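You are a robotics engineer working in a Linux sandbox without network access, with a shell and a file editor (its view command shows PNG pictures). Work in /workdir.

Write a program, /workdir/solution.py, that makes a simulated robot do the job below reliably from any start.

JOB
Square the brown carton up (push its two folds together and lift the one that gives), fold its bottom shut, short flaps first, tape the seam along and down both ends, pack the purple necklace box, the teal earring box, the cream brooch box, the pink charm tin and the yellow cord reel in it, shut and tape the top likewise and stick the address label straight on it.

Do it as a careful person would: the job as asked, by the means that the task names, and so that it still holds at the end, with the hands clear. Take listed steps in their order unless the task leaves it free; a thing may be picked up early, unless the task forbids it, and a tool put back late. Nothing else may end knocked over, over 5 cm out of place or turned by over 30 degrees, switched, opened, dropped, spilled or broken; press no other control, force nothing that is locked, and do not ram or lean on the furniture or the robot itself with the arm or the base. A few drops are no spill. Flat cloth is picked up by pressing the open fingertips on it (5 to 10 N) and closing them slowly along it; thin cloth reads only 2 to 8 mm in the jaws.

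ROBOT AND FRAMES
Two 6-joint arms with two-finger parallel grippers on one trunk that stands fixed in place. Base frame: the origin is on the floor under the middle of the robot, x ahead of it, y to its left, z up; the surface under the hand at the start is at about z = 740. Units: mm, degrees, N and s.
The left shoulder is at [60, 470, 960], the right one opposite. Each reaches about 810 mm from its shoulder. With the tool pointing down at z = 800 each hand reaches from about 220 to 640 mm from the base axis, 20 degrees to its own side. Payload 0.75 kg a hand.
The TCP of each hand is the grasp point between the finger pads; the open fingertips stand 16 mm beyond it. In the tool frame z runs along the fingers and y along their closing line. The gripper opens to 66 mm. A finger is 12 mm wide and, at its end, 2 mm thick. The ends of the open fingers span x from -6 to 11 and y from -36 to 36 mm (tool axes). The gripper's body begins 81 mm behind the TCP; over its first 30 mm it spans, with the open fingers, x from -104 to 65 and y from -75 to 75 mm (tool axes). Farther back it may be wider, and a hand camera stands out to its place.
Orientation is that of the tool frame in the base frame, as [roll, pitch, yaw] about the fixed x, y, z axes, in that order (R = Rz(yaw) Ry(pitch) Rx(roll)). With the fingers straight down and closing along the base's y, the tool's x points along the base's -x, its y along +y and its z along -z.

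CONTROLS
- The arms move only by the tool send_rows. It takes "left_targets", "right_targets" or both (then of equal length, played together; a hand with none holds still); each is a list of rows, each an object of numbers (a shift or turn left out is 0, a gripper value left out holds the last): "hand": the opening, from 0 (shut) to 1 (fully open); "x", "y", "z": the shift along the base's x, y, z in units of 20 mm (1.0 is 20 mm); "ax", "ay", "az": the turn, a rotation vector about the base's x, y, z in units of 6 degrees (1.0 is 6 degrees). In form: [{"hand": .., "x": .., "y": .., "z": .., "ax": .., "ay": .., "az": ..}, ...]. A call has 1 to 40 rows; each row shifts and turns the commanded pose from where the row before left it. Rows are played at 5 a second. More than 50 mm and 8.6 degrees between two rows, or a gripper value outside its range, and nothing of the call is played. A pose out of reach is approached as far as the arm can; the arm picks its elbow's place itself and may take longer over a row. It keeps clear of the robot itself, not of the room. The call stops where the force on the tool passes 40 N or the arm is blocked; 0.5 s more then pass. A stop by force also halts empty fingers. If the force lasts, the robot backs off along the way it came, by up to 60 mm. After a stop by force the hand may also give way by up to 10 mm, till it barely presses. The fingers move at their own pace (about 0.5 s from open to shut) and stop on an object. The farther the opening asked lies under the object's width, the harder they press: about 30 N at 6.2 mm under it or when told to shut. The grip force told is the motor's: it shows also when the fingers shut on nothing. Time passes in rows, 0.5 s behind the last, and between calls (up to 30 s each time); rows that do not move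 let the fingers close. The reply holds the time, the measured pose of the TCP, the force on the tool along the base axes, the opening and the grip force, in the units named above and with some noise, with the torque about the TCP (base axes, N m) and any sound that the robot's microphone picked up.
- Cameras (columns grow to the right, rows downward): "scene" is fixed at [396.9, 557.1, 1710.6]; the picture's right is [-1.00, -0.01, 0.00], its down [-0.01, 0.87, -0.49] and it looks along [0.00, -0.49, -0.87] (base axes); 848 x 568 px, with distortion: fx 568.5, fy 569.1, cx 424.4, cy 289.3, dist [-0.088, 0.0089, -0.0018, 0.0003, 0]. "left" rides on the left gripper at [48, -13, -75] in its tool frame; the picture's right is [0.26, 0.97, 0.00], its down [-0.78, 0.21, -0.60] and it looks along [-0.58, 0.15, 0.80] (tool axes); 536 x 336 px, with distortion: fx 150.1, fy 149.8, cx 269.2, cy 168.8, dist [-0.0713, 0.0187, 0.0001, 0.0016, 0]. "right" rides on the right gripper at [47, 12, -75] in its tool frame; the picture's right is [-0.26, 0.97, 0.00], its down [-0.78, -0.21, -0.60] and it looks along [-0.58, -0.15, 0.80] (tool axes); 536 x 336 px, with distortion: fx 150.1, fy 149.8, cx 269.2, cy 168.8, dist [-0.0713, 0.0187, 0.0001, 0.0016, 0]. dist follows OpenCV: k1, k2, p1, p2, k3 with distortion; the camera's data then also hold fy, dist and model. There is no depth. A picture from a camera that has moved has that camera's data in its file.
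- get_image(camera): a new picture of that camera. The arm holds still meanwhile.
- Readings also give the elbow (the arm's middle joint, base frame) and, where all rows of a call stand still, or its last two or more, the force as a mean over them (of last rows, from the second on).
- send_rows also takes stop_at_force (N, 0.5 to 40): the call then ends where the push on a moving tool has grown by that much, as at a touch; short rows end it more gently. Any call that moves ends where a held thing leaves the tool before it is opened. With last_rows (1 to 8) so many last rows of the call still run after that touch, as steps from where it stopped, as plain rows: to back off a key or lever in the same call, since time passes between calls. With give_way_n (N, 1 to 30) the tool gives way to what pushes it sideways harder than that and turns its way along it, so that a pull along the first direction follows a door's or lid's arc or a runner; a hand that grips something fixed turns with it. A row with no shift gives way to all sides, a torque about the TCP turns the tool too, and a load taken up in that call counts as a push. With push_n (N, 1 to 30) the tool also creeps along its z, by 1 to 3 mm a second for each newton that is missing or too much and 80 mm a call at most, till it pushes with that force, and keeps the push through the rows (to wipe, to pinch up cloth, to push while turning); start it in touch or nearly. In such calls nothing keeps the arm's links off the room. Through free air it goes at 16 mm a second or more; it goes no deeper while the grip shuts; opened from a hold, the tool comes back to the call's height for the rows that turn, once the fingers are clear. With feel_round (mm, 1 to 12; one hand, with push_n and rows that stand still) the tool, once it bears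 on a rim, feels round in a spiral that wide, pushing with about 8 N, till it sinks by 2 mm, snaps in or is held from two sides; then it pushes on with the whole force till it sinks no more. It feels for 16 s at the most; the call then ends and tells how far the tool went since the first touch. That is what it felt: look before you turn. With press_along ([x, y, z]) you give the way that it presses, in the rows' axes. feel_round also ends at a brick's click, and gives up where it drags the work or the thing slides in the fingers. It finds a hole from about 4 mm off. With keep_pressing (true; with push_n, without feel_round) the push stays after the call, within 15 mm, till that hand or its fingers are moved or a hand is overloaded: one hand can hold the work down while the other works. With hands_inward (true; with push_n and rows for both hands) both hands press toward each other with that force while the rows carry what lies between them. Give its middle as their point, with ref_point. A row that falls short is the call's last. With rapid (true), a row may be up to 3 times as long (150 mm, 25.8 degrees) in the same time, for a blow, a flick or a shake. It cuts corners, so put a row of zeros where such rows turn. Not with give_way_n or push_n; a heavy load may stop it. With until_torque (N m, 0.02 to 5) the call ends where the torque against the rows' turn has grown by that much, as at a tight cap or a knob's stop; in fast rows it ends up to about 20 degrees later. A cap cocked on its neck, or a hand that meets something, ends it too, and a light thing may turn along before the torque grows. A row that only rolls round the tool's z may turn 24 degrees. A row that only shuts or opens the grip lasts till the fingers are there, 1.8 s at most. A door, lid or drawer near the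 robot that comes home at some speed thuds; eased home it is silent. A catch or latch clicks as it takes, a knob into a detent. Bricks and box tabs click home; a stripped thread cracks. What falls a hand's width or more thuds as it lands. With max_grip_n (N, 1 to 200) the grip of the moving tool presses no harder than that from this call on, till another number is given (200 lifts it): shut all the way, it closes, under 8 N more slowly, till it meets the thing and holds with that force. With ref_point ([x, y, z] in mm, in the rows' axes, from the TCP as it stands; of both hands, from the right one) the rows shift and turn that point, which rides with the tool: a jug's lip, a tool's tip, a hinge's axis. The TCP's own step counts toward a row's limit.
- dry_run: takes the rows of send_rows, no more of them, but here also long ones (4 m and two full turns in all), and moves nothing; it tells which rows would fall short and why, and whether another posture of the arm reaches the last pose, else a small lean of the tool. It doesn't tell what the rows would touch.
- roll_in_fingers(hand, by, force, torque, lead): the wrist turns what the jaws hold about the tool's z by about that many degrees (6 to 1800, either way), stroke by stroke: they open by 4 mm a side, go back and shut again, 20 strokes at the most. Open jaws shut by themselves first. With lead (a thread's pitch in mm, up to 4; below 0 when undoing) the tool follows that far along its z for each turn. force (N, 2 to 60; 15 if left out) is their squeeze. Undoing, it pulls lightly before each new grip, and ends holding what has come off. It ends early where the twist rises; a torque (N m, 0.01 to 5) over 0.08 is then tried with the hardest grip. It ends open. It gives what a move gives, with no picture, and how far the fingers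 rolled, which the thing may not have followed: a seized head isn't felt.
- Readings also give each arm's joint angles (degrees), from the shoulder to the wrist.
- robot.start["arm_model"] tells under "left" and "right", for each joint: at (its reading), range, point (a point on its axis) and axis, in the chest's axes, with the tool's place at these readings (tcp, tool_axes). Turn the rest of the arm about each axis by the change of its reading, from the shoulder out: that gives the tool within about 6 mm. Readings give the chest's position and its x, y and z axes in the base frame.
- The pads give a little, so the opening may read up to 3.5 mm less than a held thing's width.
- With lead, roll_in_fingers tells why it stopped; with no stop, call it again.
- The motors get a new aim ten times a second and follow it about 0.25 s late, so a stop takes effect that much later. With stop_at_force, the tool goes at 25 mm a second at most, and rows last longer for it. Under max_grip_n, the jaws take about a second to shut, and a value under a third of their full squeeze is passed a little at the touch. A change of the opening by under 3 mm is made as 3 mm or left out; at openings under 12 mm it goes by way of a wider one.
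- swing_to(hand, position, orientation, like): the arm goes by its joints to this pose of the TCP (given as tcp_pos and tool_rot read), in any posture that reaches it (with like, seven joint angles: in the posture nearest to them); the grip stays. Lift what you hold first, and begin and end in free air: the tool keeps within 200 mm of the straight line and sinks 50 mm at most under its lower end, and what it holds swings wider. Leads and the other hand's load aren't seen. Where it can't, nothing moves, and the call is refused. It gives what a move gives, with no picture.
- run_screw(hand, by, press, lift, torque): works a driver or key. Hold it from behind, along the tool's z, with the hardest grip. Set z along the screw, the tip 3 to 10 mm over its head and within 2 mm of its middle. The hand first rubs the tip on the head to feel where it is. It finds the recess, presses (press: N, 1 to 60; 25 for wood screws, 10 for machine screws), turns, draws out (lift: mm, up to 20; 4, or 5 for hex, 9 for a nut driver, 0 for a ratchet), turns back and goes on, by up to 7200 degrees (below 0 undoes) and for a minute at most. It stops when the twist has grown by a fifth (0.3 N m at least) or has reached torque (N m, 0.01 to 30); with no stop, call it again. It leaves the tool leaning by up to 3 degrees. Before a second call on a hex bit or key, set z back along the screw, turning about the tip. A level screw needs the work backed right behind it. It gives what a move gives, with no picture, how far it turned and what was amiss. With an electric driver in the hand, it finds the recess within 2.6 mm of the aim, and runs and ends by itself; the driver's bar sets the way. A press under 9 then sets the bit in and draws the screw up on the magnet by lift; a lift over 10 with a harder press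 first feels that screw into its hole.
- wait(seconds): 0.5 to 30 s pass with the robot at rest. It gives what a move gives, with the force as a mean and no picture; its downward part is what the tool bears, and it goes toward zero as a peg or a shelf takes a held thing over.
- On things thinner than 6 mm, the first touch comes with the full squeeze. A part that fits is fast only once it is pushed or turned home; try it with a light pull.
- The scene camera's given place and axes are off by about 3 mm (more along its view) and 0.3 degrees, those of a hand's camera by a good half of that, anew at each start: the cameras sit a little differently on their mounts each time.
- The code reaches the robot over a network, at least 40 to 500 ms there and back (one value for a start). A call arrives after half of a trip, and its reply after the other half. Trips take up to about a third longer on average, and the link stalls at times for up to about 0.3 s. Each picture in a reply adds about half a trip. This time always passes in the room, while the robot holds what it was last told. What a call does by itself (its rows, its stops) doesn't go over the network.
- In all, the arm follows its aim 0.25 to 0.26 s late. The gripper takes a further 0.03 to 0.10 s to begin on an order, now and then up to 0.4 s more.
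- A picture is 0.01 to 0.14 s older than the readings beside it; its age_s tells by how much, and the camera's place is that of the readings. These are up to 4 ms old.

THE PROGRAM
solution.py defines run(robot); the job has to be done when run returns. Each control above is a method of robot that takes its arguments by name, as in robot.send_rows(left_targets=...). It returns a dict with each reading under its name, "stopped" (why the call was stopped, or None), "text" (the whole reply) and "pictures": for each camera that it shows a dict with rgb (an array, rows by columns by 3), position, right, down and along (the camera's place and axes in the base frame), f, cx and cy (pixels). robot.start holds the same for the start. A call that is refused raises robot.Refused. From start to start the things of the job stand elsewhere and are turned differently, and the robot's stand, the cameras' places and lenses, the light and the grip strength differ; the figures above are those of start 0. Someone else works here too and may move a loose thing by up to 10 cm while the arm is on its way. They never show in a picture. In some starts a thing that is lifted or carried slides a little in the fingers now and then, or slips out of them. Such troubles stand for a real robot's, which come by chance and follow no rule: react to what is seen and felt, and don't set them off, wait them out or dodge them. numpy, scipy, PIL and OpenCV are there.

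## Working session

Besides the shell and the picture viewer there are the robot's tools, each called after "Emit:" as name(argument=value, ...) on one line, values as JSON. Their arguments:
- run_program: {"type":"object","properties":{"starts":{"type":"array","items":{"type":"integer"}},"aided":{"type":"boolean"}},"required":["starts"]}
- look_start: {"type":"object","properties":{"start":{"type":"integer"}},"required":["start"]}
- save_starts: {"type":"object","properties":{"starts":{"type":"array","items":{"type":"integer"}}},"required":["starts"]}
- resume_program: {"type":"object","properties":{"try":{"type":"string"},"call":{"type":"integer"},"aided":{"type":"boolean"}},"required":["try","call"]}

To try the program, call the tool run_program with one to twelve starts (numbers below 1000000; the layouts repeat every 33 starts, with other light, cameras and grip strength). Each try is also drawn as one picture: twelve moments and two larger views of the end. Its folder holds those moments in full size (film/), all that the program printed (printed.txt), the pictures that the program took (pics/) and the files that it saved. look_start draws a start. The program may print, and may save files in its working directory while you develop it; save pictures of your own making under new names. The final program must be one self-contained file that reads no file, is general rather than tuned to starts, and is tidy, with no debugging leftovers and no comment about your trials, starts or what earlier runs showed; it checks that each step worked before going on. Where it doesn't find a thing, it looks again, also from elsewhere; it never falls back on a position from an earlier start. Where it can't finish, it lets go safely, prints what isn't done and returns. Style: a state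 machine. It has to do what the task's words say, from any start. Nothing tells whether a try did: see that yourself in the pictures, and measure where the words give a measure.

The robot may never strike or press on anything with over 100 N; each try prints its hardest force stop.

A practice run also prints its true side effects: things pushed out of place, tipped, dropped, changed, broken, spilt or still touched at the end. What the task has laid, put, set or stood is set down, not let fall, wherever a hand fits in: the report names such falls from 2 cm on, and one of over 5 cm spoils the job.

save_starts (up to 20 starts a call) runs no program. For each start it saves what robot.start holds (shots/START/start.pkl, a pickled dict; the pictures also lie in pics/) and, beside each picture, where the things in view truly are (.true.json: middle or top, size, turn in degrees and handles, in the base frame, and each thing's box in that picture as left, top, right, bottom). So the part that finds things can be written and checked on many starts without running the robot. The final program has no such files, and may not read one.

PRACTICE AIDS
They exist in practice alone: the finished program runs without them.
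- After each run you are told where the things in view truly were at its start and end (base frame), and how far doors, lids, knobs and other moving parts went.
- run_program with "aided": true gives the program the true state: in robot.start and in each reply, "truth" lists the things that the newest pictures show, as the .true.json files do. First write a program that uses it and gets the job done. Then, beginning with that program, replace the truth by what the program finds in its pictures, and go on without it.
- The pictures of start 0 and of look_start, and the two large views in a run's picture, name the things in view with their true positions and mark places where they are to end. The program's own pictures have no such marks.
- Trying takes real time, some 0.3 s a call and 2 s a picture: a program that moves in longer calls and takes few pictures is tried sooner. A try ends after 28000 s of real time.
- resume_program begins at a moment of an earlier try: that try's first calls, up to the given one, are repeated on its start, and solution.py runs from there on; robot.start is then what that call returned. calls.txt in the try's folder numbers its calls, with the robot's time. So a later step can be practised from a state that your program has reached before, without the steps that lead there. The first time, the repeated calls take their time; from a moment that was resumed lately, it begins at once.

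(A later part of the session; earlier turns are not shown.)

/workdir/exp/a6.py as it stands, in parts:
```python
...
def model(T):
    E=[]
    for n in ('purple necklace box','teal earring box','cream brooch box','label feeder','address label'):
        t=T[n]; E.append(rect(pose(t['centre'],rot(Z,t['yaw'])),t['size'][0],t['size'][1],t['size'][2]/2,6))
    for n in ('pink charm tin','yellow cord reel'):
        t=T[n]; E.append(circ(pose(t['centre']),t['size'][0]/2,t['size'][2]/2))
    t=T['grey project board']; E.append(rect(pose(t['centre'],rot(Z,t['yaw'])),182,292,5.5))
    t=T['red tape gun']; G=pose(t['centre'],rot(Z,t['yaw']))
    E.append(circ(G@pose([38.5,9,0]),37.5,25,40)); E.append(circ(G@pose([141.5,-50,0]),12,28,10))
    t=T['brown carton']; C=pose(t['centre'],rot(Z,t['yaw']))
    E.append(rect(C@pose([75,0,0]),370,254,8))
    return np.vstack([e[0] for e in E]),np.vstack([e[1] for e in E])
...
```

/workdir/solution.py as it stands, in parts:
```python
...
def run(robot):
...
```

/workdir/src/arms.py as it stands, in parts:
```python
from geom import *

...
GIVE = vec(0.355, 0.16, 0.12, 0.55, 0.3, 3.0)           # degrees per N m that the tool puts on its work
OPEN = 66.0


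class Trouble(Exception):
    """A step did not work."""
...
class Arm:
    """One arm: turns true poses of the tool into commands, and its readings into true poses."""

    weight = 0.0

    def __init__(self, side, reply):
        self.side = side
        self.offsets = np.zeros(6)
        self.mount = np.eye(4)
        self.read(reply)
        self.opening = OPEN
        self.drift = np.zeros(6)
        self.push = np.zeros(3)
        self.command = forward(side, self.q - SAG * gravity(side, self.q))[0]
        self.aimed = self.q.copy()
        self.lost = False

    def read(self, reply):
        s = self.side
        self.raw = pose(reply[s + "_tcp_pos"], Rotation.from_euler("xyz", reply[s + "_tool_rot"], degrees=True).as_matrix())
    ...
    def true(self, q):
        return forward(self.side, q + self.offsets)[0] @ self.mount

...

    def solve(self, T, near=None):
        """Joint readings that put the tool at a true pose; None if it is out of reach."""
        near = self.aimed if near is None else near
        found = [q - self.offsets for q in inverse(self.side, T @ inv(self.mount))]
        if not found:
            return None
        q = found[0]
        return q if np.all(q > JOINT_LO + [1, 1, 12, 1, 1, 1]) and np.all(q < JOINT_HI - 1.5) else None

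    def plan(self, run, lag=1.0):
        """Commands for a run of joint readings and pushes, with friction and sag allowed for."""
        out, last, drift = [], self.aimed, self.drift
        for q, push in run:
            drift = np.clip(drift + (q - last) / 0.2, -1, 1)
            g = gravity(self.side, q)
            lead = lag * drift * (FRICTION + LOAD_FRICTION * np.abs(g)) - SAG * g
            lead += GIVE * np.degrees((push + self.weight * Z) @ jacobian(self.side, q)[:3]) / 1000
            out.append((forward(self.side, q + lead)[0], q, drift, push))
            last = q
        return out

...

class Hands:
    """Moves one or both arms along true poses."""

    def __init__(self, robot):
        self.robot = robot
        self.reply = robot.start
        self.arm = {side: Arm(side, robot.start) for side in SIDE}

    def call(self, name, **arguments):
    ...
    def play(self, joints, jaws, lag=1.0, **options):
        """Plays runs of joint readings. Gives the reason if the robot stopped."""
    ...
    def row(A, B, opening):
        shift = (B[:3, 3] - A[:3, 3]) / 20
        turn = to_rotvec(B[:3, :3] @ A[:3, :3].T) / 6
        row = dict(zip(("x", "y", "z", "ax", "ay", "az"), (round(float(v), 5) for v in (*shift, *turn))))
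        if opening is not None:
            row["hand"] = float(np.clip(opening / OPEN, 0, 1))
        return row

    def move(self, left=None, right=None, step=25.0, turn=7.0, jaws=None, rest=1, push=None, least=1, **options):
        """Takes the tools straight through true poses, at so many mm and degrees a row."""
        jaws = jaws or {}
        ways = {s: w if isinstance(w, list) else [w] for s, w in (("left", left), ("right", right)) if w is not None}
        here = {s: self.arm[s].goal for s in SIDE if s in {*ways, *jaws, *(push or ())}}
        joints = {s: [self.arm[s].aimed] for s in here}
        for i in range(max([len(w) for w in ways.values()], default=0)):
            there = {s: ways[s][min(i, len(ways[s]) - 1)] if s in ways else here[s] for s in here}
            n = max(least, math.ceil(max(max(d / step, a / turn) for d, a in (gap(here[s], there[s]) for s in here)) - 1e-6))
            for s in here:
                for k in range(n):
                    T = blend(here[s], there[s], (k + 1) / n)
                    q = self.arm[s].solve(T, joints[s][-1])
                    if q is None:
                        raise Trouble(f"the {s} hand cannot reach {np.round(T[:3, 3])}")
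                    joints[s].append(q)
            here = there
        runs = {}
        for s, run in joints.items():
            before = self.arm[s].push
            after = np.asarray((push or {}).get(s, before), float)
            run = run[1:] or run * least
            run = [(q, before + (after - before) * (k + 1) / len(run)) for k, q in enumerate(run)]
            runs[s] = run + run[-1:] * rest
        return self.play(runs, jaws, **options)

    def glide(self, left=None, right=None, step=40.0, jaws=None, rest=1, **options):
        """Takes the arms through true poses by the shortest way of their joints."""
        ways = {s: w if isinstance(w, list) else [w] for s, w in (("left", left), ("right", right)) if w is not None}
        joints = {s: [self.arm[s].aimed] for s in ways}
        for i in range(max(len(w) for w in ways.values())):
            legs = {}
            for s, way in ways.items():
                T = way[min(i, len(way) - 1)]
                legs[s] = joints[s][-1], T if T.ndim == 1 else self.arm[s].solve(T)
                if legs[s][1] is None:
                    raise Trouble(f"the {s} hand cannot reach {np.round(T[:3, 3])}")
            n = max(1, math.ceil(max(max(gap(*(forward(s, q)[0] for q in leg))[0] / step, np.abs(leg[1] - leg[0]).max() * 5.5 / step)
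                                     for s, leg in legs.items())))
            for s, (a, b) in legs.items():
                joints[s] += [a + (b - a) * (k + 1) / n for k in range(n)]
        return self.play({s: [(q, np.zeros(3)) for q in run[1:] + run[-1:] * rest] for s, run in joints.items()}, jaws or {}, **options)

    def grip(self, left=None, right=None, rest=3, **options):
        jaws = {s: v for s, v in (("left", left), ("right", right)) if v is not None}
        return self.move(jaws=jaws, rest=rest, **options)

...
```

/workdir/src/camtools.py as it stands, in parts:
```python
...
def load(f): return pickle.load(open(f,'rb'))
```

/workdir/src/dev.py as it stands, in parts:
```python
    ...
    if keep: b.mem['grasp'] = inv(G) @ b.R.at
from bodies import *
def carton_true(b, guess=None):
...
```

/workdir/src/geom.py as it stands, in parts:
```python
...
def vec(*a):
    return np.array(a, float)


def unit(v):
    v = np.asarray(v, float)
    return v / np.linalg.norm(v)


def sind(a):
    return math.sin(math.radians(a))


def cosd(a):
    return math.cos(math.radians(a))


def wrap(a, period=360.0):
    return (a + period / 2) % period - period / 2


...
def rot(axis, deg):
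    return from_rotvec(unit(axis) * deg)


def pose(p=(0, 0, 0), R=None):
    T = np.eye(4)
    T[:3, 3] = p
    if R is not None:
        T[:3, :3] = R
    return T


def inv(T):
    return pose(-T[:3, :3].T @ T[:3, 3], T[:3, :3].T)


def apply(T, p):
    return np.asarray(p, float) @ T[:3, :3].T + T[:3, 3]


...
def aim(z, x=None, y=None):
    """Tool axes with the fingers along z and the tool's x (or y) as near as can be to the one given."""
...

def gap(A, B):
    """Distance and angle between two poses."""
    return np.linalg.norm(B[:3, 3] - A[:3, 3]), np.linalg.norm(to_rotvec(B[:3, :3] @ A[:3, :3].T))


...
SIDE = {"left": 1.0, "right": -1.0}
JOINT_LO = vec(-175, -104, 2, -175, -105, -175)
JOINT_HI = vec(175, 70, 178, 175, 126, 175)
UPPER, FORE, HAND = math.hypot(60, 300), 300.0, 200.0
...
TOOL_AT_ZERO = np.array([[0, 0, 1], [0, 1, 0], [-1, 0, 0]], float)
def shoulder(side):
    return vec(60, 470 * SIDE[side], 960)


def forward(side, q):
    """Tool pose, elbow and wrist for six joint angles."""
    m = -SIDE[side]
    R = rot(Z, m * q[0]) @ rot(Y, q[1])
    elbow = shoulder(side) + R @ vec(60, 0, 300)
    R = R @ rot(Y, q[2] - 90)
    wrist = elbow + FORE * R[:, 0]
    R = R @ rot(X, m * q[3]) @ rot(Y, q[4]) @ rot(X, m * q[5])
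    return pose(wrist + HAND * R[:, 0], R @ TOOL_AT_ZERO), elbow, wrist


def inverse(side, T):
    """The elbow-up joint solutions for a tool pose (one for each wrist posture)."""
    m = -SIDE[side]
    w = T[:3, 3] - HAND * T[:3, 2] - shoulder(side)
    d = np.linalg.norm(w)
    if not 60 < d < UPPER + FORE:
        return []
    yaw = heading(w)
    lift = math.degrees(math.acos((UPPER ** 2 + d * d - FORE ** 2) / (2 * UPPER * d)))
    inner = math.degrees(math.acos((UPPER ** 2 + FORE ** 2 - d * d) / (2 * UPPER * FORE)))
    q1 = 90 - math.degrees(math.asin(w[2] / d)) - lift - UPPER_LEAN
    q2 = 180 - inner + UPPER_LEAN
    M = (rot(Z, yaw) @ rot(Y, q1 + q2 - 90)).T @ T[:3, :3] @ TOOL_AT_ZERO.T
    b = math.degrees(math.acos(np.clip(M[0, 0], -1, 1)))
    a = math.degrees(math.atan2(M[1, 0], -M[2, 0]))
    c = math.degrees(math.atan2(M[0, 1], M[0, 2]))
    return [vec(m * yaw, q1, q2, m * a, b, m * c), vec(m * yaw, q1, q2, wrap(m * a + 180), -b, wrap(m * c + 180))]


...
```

```bash
cd /workdir; mkdir -p old; cp -r src old/src1; python3 - <<'E'
s=open('src/geom.py').read()
a=s.index('def forward(side, q):'); b=s.index('def inverse(side, T):')
s=s[:a]+'''def turns(axis, deg):
    """Rotation matrices about x, y or z (0, 1, 2) for an array of angles."""
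    a = np.radians(deg)
    i, j = (axis + 1) % 3, (axis + 2) % 3
    R = np.zeros(np.shape(a) + (3, 3))
    R[..., axis, axis] = 1
    R[..., i, i] = R[..., j, j] = np.cos(a)
    R[..., j, i] = np.sin(a)
    R[..., i, j] = -R[..., j, i]
    return R


def forward(side, q):
    """Tool pose, elbow and wrist for six joint angles, or for many rows of them."""
    m = -SIDE[side]
    R = turns(2, m * q[..., 0]) @ turns(1, q[..., 1])
    elbow = shoulder(side) + R @ vec(60, 0, 300)
    R = R @ turns(1, q[..., 2] - 90)
    wrist = elbow + FORE * R[..., 0]
    R = R @ turns(0, m * q[..., 3]) @ turns(1, q[..., 4]) @ turns(0, m * q[..., 5])
    T = np.zeros(q.shape[:-1] + (4, 4))
    T[..., :3, :3], T[..., :3, 3], T[..., 3, 3] = R @ TOOL_AT_ZERO, wrist + HAND * R[..., 0], 1
    return T, elbow, wrist


'''+s[b:]
s=s.replace('''    """The elbow-up joint solutions for a tool pose (one for each wrist posture)."""''','''    """Joint angles for a tool pose, with the elbow up and the wrist bent forward; None if out of reach."""''')
s=s.replace('''        return []
    yaw''','''        return None
    yaw''')
s=s.replace('''    return [vec(m * yaw, q1, q2, m * a, b, m * c), vec(m * yaw, q1, q2, wrap(m * a + 180), -b, wrap(m * c + 180))]''','''    return vec(m * yaw, q1, q2, m * a, b, m * c)''')
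s=s.replace('''def gap(A, B):''','''def leaning(toward, deg):
    """The way that fingers point when the hand above them leans so far to one side."""
    return -Z * cosd(deg) - unit(np.asarray(toward) * [1, 1, 0]) * sind(deg)


def place(local, p, R):
    """The pose with these axes that has one of its own points at p."""
    return pose(np.asarray(p, float) - R @ np.asarray(local, float), R)


def gap(A, B):''')
open('src/geom.py','w').write(s)
E
cat > src/bodies.py <<'E'
from geom import *

# ---------------------------------------------------------------- shapes

TABLE = 740.0
CARD, LENGTH, WIDTH, HEIGHT, FLAP = 3.5, 220.0, 150.0, 101.0, 76.5
WALLS = ("front", "left", "back", "right")
SHORT, LONG = ("left", "right"), ("front", "back")
BOTTOM, TOP = -1, 1
OPEN = 66.0
TIP = vec(0, 0, 16)


class Box:
    """A block, or a drum round its z axis: its middle and axes, and its size."""

    def __init__(self, T, size, name="", drum=False):
        self.T, self.half, self.name, self.drum = T, np.asarray(size, float) / 2, name, drum

    def moved(self, T, name=None):
        return Box(T @ self.T, 2 * self.half, self.name if name is None else name, self.drum)

    def distance(self, P):
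        local = (P - self.T[:3, 3]) @ self.T[:3, :3]
        if self.drum:
            d = np.stack([np.hypot(local[..., 0], local[..., 1]), np.abs(local[..., 2])], -1) - self.half[1:]
        else:
            d = np.abs(local) - self.half
        return np.sqrt((np.maximum(d, 0) ** 2).sum(-1)) + np.minimum(d.max(-1), 0)

    def frame(self, step=12.0):
        """Points along its edges."""
        if self.drum:
            a = np.linspace(0, 2 * np.pi, math.ceil(2 * np.pi * self.half[0] / step), endpoint=False)
            P = np.vstack([np.column_stack([np.cos(a), np.sin(a), np.full(len(a), z)]) for z in (-1, 0, 1)]) * self.half
        else:
            axes = [np.linspace(-h, h, math.ceil(2 * h / step) + 1) for h in self.half]
            P = np.stack(np.meshgrid(*axes), -1).reshape(-1, 3)
            P = P[(np.abs(P) > self.half - 1e-6).sum(1) >= 2]
        return apply(self.T, P)


def block(x, y, z, T=np.eye(4), name="", drum=False):
    """A box between limits along the axes of a frame."""
    limits = np.array([x, y, z], float)
    return Box(T @ pose(limits.mean(1)), limits[:, 1] - limits[:, 0], name, drum)


def beam(a, b, width):
    return Box(pose((a + b) / 2, aim(b - a, x=vec(0.1, 0.2, 1))), (width, width, np.linalg.norm(b - a)), drum=True)


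class Thing:
    """A rigid thing: its pose, and its parts in its own frame."""

    def __init__(self, name, T, parts):
        self.name, self.T, self.parts = name, T, parts

    def boxes(self):
        return [part.moved(self.T, self.name) for part in self.parts]


ROLLER, ROLLER_RADIUS = vec(141.5, -50, 0), 12.0
SHAPES = {
    "necklace box": [Box(np.eye(4), (125, 50, 28))],
    "earring box": [Box(np.eye(4), (52, 46, 32))],
    "brooch box": [Box(np.eye(4), (56, 50, 30))],
    "charm tin": [Box(np.eye(4), (48, 48, 35), drum=True)],
    "cord reel": [Box(np.eye(4), (46, 46, 36), drum=True)],
    "board": [Box(np.eye(4), (190, 300, 11))],
    "gun": [block((-153, -22), (-28, -6), (-15, 15)), block((-14.5, 91.5), (-44, 62), (-25, 29), drum=True),
            block((129.5, 153.5), (-62, -38), (-28, 28), drum=True), block((85, 140), (-52, -22), (-29, 27)),
            block((-30, 90), (-45, 20), (-29, -25))],
    "feeder": [block((-33, 85), (-60, 60), (-75, 0))],
    "label": [Box(np.eye(4), (114, 76, 0.2))],
}
GOODS = tuple(SHAPES)[:5]


class Carton:
    """The carton: x runs along it to the left wall, y to the back wall and z to its top."""

    name = "carton"

    def __init__(self, T, corner=2.0, flaps=None):
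        self.T, self.corner = T, corner
        self.flaps = dict(flaps or {(end, wall): 0.0 for end in (BOTTOM, TOP) for wall in WALLS})

    def copy(self, T=None, corner=None):
        return Carton(self.T if T is None else T, self.corner if corner is None else corner, self.flaps)

    @staticmethod
    def span(wall):
        return (LENGTH, HEIGHT) if wall in LONG else (WIDTH, HEIGHT - 2 * CARD)

    def wall(self, wall):
        """The middle of a wall: y points out of the carton and z to its top."""
        across = vec(-cosd(self.corner), sind(self.corner), 0)
        sign = 1 if wall in ("left", "back") else -1
        out, middle = (Y, across * WIDTH / 2) if wall in LONG else (np.cross(across, Z), X * LENGTH / 2)
        return self.T @ pose(sign * (middle + out * CARD / 2), aim(Z, y=sign * out))

    def facing(self, way, among=WALLS):
        """The wall whose outside looks most nearly that way."""
        return max(among, key=lambda wall: self.wall(wall)[:3, 1] @ way)

    def flap(self, end, wall, angle=None):
        """The middle of a flap's crease: y points out of its outer face and z to its free edge."""
        angle = self.flaps[end, wall] if angle is None else angle
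        return self.wall(wall) @ pose(end * Z * self.span(wall)[1] / 2, aim(end * Z, y=Y) @ rot(X, angle))

    def boxes(self):
        out = [Box(self.wall(w), (self.span(w)[0], CARD, self.span(w)[1]), f"carton {w} wall") for w in WALLS]
        return out + [Box(self.flap(e, w) @ pose(Z * FLAP / 2), (self.span(w)[0] - 2 * CARD, CARD, FLAP),
                          f"carton {w} {'top' if e == TOP else 'bottom'} flap") for e, w in self.flaps]


FINGER_SLICES = [[z] + [np.interp(z, (-72, -36, 16), size) for size in ((-27, -27, -4), (23, 23, 9), (5, 3, 0), (26, 24, 2))]
                 for z in (16, 10, 3, -4, -12, -22, -36, -48, -60, -72)]
FINGER = np.array([[x, y, z] for z, x0, x1, y0, y1 in FINGER_SLICES for x in (x0, x1) for y in (y0, y1)])
PALM = [block((-35, 25), (-75, 75), (-108, -72)), block((40, 60), (-23, 23), (-88, -65)),
        block((-40, 28), (-32, 32), (-165, -108)), block((-25, 25), (-35, 35), (-222, -165)),
        block((-21, 21), (-22, 22), (-33, 0), pose((-82.5, 0, -102), rot(Y, 25))), block((-75, -35), (-22, 22), (-140, -105))]
PALM_POINTS = np.vstack([box.frame(16) for box in PALM])


def fingers(opening):
    return np.vstack([(FINGER + [0, opening / 2, 0]) * [1, s, 1] for s in (1, -1)])


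def finger_boxes(opening):
    return [block((x0, x1), sorted((s * opening / 2, s * (opening / 2 + thick))), z)
            for s in (1, -1) for x0, x1, thick, z in ((-27, 23, 25, (-72, -20)), (-17, 17, 14, (-20, 0)), (-9, 12, 7, (0, 16)))]
E
python3 - <<'E'
s=open('/workdir/src/arms.py').read()
s=s.replace('from geom import *','from bodies import *').replace('OPEN = 66.0\n','')
s=s.replace('''    weight = 0.0

''','')
s=s.replace('''        self.lost = False

    def read''','''        self.lost = False
        self.load, self.hold, self.weight = None, None, 0.0

    def read''')
a=s.index('    def solve(self, T, near=None):'); b=s.index('    def plan(self, run')
s=s[:a]+'''    def solve(self, T):
        """Joint readings that put the tool at a true pose; None if it is out of reach."""
        q = inverse(self.side, T @ inv(self.mount))
        if q is None:
            return None
        q -= self.offsets
        return q if np.all(q > JOINT_LO + [1, 1, 12, 1, 1, 1]) and np.all(q < JOINT_HI - 1.5) else None

'''+s[b:]
s=s.replace('self.arm[s].solve(T, joints[s][-1])','self.arm[s].solve(T)')
a=s.index('    def glide('); b=s.index('    def grip(')
s=s[:a]+'''    def glide(self, routes, step=45.0, jaws=None, rest=1):
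        """Takes the arms through lists of joint readings."""
        joints = {s: [self.arm[s].aimed] for s in routes}
        for s, route in routes.items():
            for q in route:
                n = math.ceil(max(gap(forward(s, joints[s][-1])[0], forward(s, q)[0])[0], np.abs(q - joints[s][-1]).max() * 5.5) / step)
                joints[s] += list(np.linspace(joints[s][-1], q, n + 1)[1:]) + [q]
        count = max(map(len, joints.values())) + rest - 2
        return self.play({s: [(q, np.zeros(3)) for q in (run[1:] + run[-1:] * count)[:count]] for s, run in joints.items()}, jaws or {})

'''+s[b:]
s=s.replace('''class Hands:''','''class Hands:''')
open('/workdir/src/arms.py','w').write(s)
E
cat > src/room.py <<'E'
from arms import *

# ---------------------------------------------------------------- room

FURNITURE = [block((235, 1000), (-700, 540), (600, TABLE), name="table"),
             block((-500, 180), (-600, 600), (600, 833), name="platform"),
             block((0, 1000), (-1000, -700), (600, 1800), name="wall"),
             block((660, 1000), (-330, 250), (600, 790), name="easel"),
             block((0, 400), (-330, 250), (-100, 0), pose((665, 0, TABLE), rot(Y, -50)), "easel")]
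LEVER = vec(8, 7, 6, 2.5, 3.5, 1.5)        # about how many mm of the hand's way one degree of each joint makes
ROAMING = np.array([[-110, -70, 25, -165, 10, -168], [110, 68, 165, 165, 118, 168]], float)
REACH = 590.0


def other(side):
    return "left" if side == "right" else "right"


def body(arm, q=None):
    """An arm with what it holds, as boxes."""
    q = arm.aimed if q is None else q
    _, elbow, wrist = forward(arm.side, q + arm.offsets)
    parts = PALM + finger_boxes(arm.opening) + [part.moved(arm.hold) for part in (arm.load.parts if arm.load else ())]
    T = arm.true(q)
    return [part.moved(T, "hand") for part in parts] + [beam(shoulder(arm.side), elbow, 100), beam(elbow, wrist, 70)]


def off_line(P, a, b):
    """How far points (rows, points, 3) lie from one line piece for each row."""
    a, d = a[:, None], (b - a)[:, None]
    s = np.clip(((P - a) * d).sum(-1) / (d * d).sum(-1), 0, 1)
    return np.linalg.norm(P - a - s[..., None] * d, axis=-1).min(1)


class Room:
    """What stands where, and how the arms get past it."""

    def __init__(self, arms):
        self.arm = arms
        self.things = {}

    def boxes(self, but=()):
        held = [arm.load for arm in self.arm.values()]
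        out = FURNITURE + [box for thing in self.things.values() if not any(thing is load for load in held) for box in thing.boxes()]
        return [box for box in out if not any(word in box.name for word in but)]

    def clearance(self, side, Q, boxes, opening=None, most=60.0):
        """For rows of joint readings, how near the arm comes to some boxes, and the hand to its own arm."""
        arm = self.arm[side]
        T, elbow, wrist = forward(side, np.atleast_2d(Q) + arm.offsets)
        T = T @ arm.mount
        local = [fingers(arm.opening if opening is None else opening), PALM_POINTS]
        local = np.vstack(local + [apply(arm.hold, part.frame()) for part in (arm.load.parts if arm.load else ())])
        P = local @ T[:, :3, :3].transpose(0, 2, 1) + T[:, None, :3, 3]
        middle = P.mean(1)
        radius = np.linalg.norm(local - local.mean(0), axis=1).max()
        limbs = np.concatenate([np.linspace(elbow, wrist, 9, axis=1), np.linspace(shoulder(side), elbow, 7, axis=1)[:, 3:]], 1)
        outer = P[:, local[:, 2] > -150]
        base = np.tile(shoulder(side), (len(T), 1))
        out = np.minimum.reduce([np.full(len(T), most), 2 * (off_line(outer, elbow, wrist) - 25),
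                                 off_line(outer, base, elbow) - 50, off_line(P, base, base - Z * 120) - 75])
        for box in boxes:
            near = box.distance(middle) < radius + out
            if near.any():
                out[near] = np.minimum(out[near], box.distance(P[near]).min(1))
            out = np.minimum(out, box.distance(limbs).min(1) - 40)
        return out

    def ease(self, side, Q):
        """How far, in about mm, joint readings are from the ends of the arm's range."""
        Q = np.atleast_2d(Q)
        reach = np.linalg.norm(forward(side, Q + self.arm[side].offsets)[2] - shoulder(side), axis=1)
        return min((REACH - reach.max()) / 2, (JOINT_HI - 3 - Q).min(), (Q - JOINT_LO - 3).min(), Q[:, 4].min() - 8)

    def rate(self, ways, but=(), opening=None, boxes=None):
        """The least room that one or both hands have along lists of poses; very low if they cannot follow them."""
        runs = {side: [self.arm[side].solve(T) for T in way] for side, way in ways.items()}
        if any(q is None for run in runs.values() for q in run):
            return -1000.0
        runs = {side: np.array(run) for side, run in runs.items()}
        if any(np.abs(np.diff(run, axis=0)).max(initial=0) > 150 for run in runs.values()):
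            return -500.0
        boxes = self.boxes(but) if boxes is None else boxes
        least = min(min(self.ease(side, run), self.clearance(side, run, boxes, opening).min()) for side, run in runs.items())
        if len(runs) == 2:
            for left, right in zip(runs["left"], runs["right"]):
                least = min(least, self.clearance("left", left, body(self.arm["right"], right), opening)[0] / 2)
        return least

    def route(self, side, goal, boxes, margin=22.0):
        """Joint readings that lead to a goal past some boxes."""
        start = self.arm[side].aimed
        ends = np.array([start, goal])
        room = self.clearance(side, ends, boxes) - 2

        def clear(a, b):
            Q = np.linspace(a, b, 2 + int(np.linalg.norm((b - a) * LEVER) / 16))
            need = np.minimum(margin, (room + 0.12 * np.linalg.norm((Q[:, None] - ends) * LEVER, axis=2)).min(1))
            return all(np.all(self.clearance(side, Q[k::4], boxes, most=margin) >= need[k::4]) for k in (1, 3, 0, 2) if k < len(Q))

        if clear(start, goal):
            return [goal]
        rng = np.random.default_rng(1)
        trees = [[[start]], [[goal]]]
        for attempt in range(1500):
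            grown, met = trees[attempt % 2], trees[1 - attempt % 2]
            spread = 80 + min(attempt, 300)
            aimed = start + rng.random() * (goal - start) + rng.normal(size=6) * spread / LEVER / 1.5 - vec(0, 8, 0, 0, 0, 0)
            aimed = np.clip(aimed, *ROAMING)
            branch = min(grown, key=lambda path: np.linalg.norm((path[-1] - aimed) * LEVER))
            q = branch[-1] + (aimed - branch[-1]) * min(1, 220 / (np.linalg.norm((aimed - branch[-1]) * LEVER) + 1e-6))
            if self.ease(side, q) < 0 or not clear(branch[-1], q):
                continue
            grown.append(branch + [q])
            link = min(met, key=lambda path: np.linalg.norm((path[-1] - q) * LEVER))
            if clear(q, link[-1]):
                path = grown[-1] + link[::-1]
                return self.shorten(path[::-1] if attempt % 2 else path, clear)[1:]
        raise Trouble(f"the {side} arm finds no clear way")

    @staticmethod
    def shorten(path, clear):
        out, i = path[:1], 0
        while i < len(path) - 1:
            i = next(k for k in range(len(path) - 1, i, -1) if k == i + 1 or clear(path[i], path[k]))
            out.append(path[i])
        for share in (0.5, 0.5, 0.3):
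            for k in range(1, len(out) - 1):
                q = out[k] + share * ((out[k - 1] + out[k + 1]) / 2 - out[k])
                if clear(out[k - 1], q) and clear(q, out[k + 1]):
                    out[k] = q
        return out
E
cat > exp/t2.py <<'E'
import sys; sys.path.insert(0,'/workdir/src')
from room import *
import pickle,time
np.set_printoptions(precision=1,suppress=True,linewidth=200)
st=pickle.load(open('/workdir/shots/0/start.pkl','rb'))
arms={s:Arm(s,st) for s in SIDE}; R=Room(arms)
R.things['carton']=Carton(pose((400,-30,866),np.column_stack([Y,X,-Z])),90)
print(len(PALM_POINTS), forward('left',arms['left'].q)[0][:3,3], st['left_tcp_pos'])
a=arms['left']; a.aimed=a.solve(pose((400,150,800),aim(leaning(Y,30),x=-X)))
g=a.solve(pose((290,-60,960),aim(leaning(Y,30),x=-X))); B=R.boxes()+body(arms['right'],arms['right'].solve(pose((200,-300,1000),aim(-Z,x=-X))))
t=time.time(); print(R.clearance('left',[a.aimed,g],B)); print(np.array(R.route('left',g,B)),a.aimed,time.time()-t)
E
python3 exp/t2.py
```

```text
248 [ 332.6  253.5 1053.8] [332.6, 253.3, 1054.0]
[28.2  0. ]
[[ 29.3   7.9 112.3  11.3  20.1  16.4]
 [ 45.9   5.4  93.4  30.2  31.4  53. ]
 [ 55.3  12.1  82.6  39.9  51.2  58.6]
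 [ 61.9  28.1  74.   17.4  52.2  54.3]] [ 32.9  29.4 107.4  46.7  35.2  -4.2] 0.17415881156921387
```

```bash
cd /workdir && ls -la src exp
```

```text
exp:
total 292
drwxr-xr-x  2 agent agent   4096 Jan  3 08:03 .
drwxr-xr-x 11 agent agent   4096 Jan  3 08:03 ..
-rw-r--r--  1 agent agent    668 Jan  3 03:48 a4.py
-rw-r--r--  1 agent agent    881 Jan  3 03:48 a5.py
-rw-r--r--  1 agent agent   4365 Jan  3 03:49 a6.py
-rw-r--r--  1 agent agent   2030 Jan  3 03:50 a7.py
-rw-r--r--  1 agent agent   1778 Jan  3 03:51 a8.py
-rw-r--r--  1 agent agent   1602 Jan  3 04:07 a9.py
-rw-r--r--  1 agent agent    886 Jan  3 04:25 b1.py
-rw-r--r--  1 agent agent    683 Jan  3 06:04 c1.py
-rw-r--r--  1 agent agent    446 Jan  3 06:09 c2.py
-rw-r--r--  1 agent agent   1105 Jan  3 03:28 e1.py
-rw-r--r--  1 agent agent    689 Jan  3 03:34 e2.py
-rw-r--r--  1 agent agent    963 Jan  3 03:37 e3.py
-rw-r--r--  1 agent agent   1363 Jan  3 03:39 e4.py
-rw-r--r--  1 agent agent    908 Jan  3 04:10 e5.py
-rw-r--r--  1 agent agent   1383 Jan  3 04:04 e6.py
-rw-r--r--  1 agent agent 210986 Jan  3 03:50 hid.pkl
-rw-r--r--  1 agent agent   1290 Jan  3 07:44 l1.py
-rw-r--r--  1 agent agent    475 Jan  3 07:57 t1.py
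-rw-r--r--  1 agent agent    746 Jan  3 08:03 t2.py

src:
total 72
drwxr-xr-x  3 agent agent  4096 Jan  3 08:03 .
drwxr-xr-x 11 agent agent  4096 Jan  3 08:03 ..
drwxr-xr-x  2 agent agent  4096 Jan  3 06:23 __pycache__
-rw-r--r--  1 agent agent 10059 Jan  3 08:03 arms.py
-rw-r--r--  1 agent agent  5921 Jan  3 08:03 bodies.py
-rw-r--r--  1 agent agent  1925 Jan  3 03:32 camtools.py
-rw-r--r--  1 agent agent  7293 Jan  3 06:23 dev.py
-rw-r--r--  1 agent agent  5495 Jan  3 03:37 dev0.py
-rw-r--r--  1 agent agent  4983 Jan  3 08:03 geom.py
-rw-r--r--  1 agent agent  6856 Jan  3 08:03 room.py
-rw-r--r--  1 agent agent  3056 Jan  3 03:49 vision0.py
```

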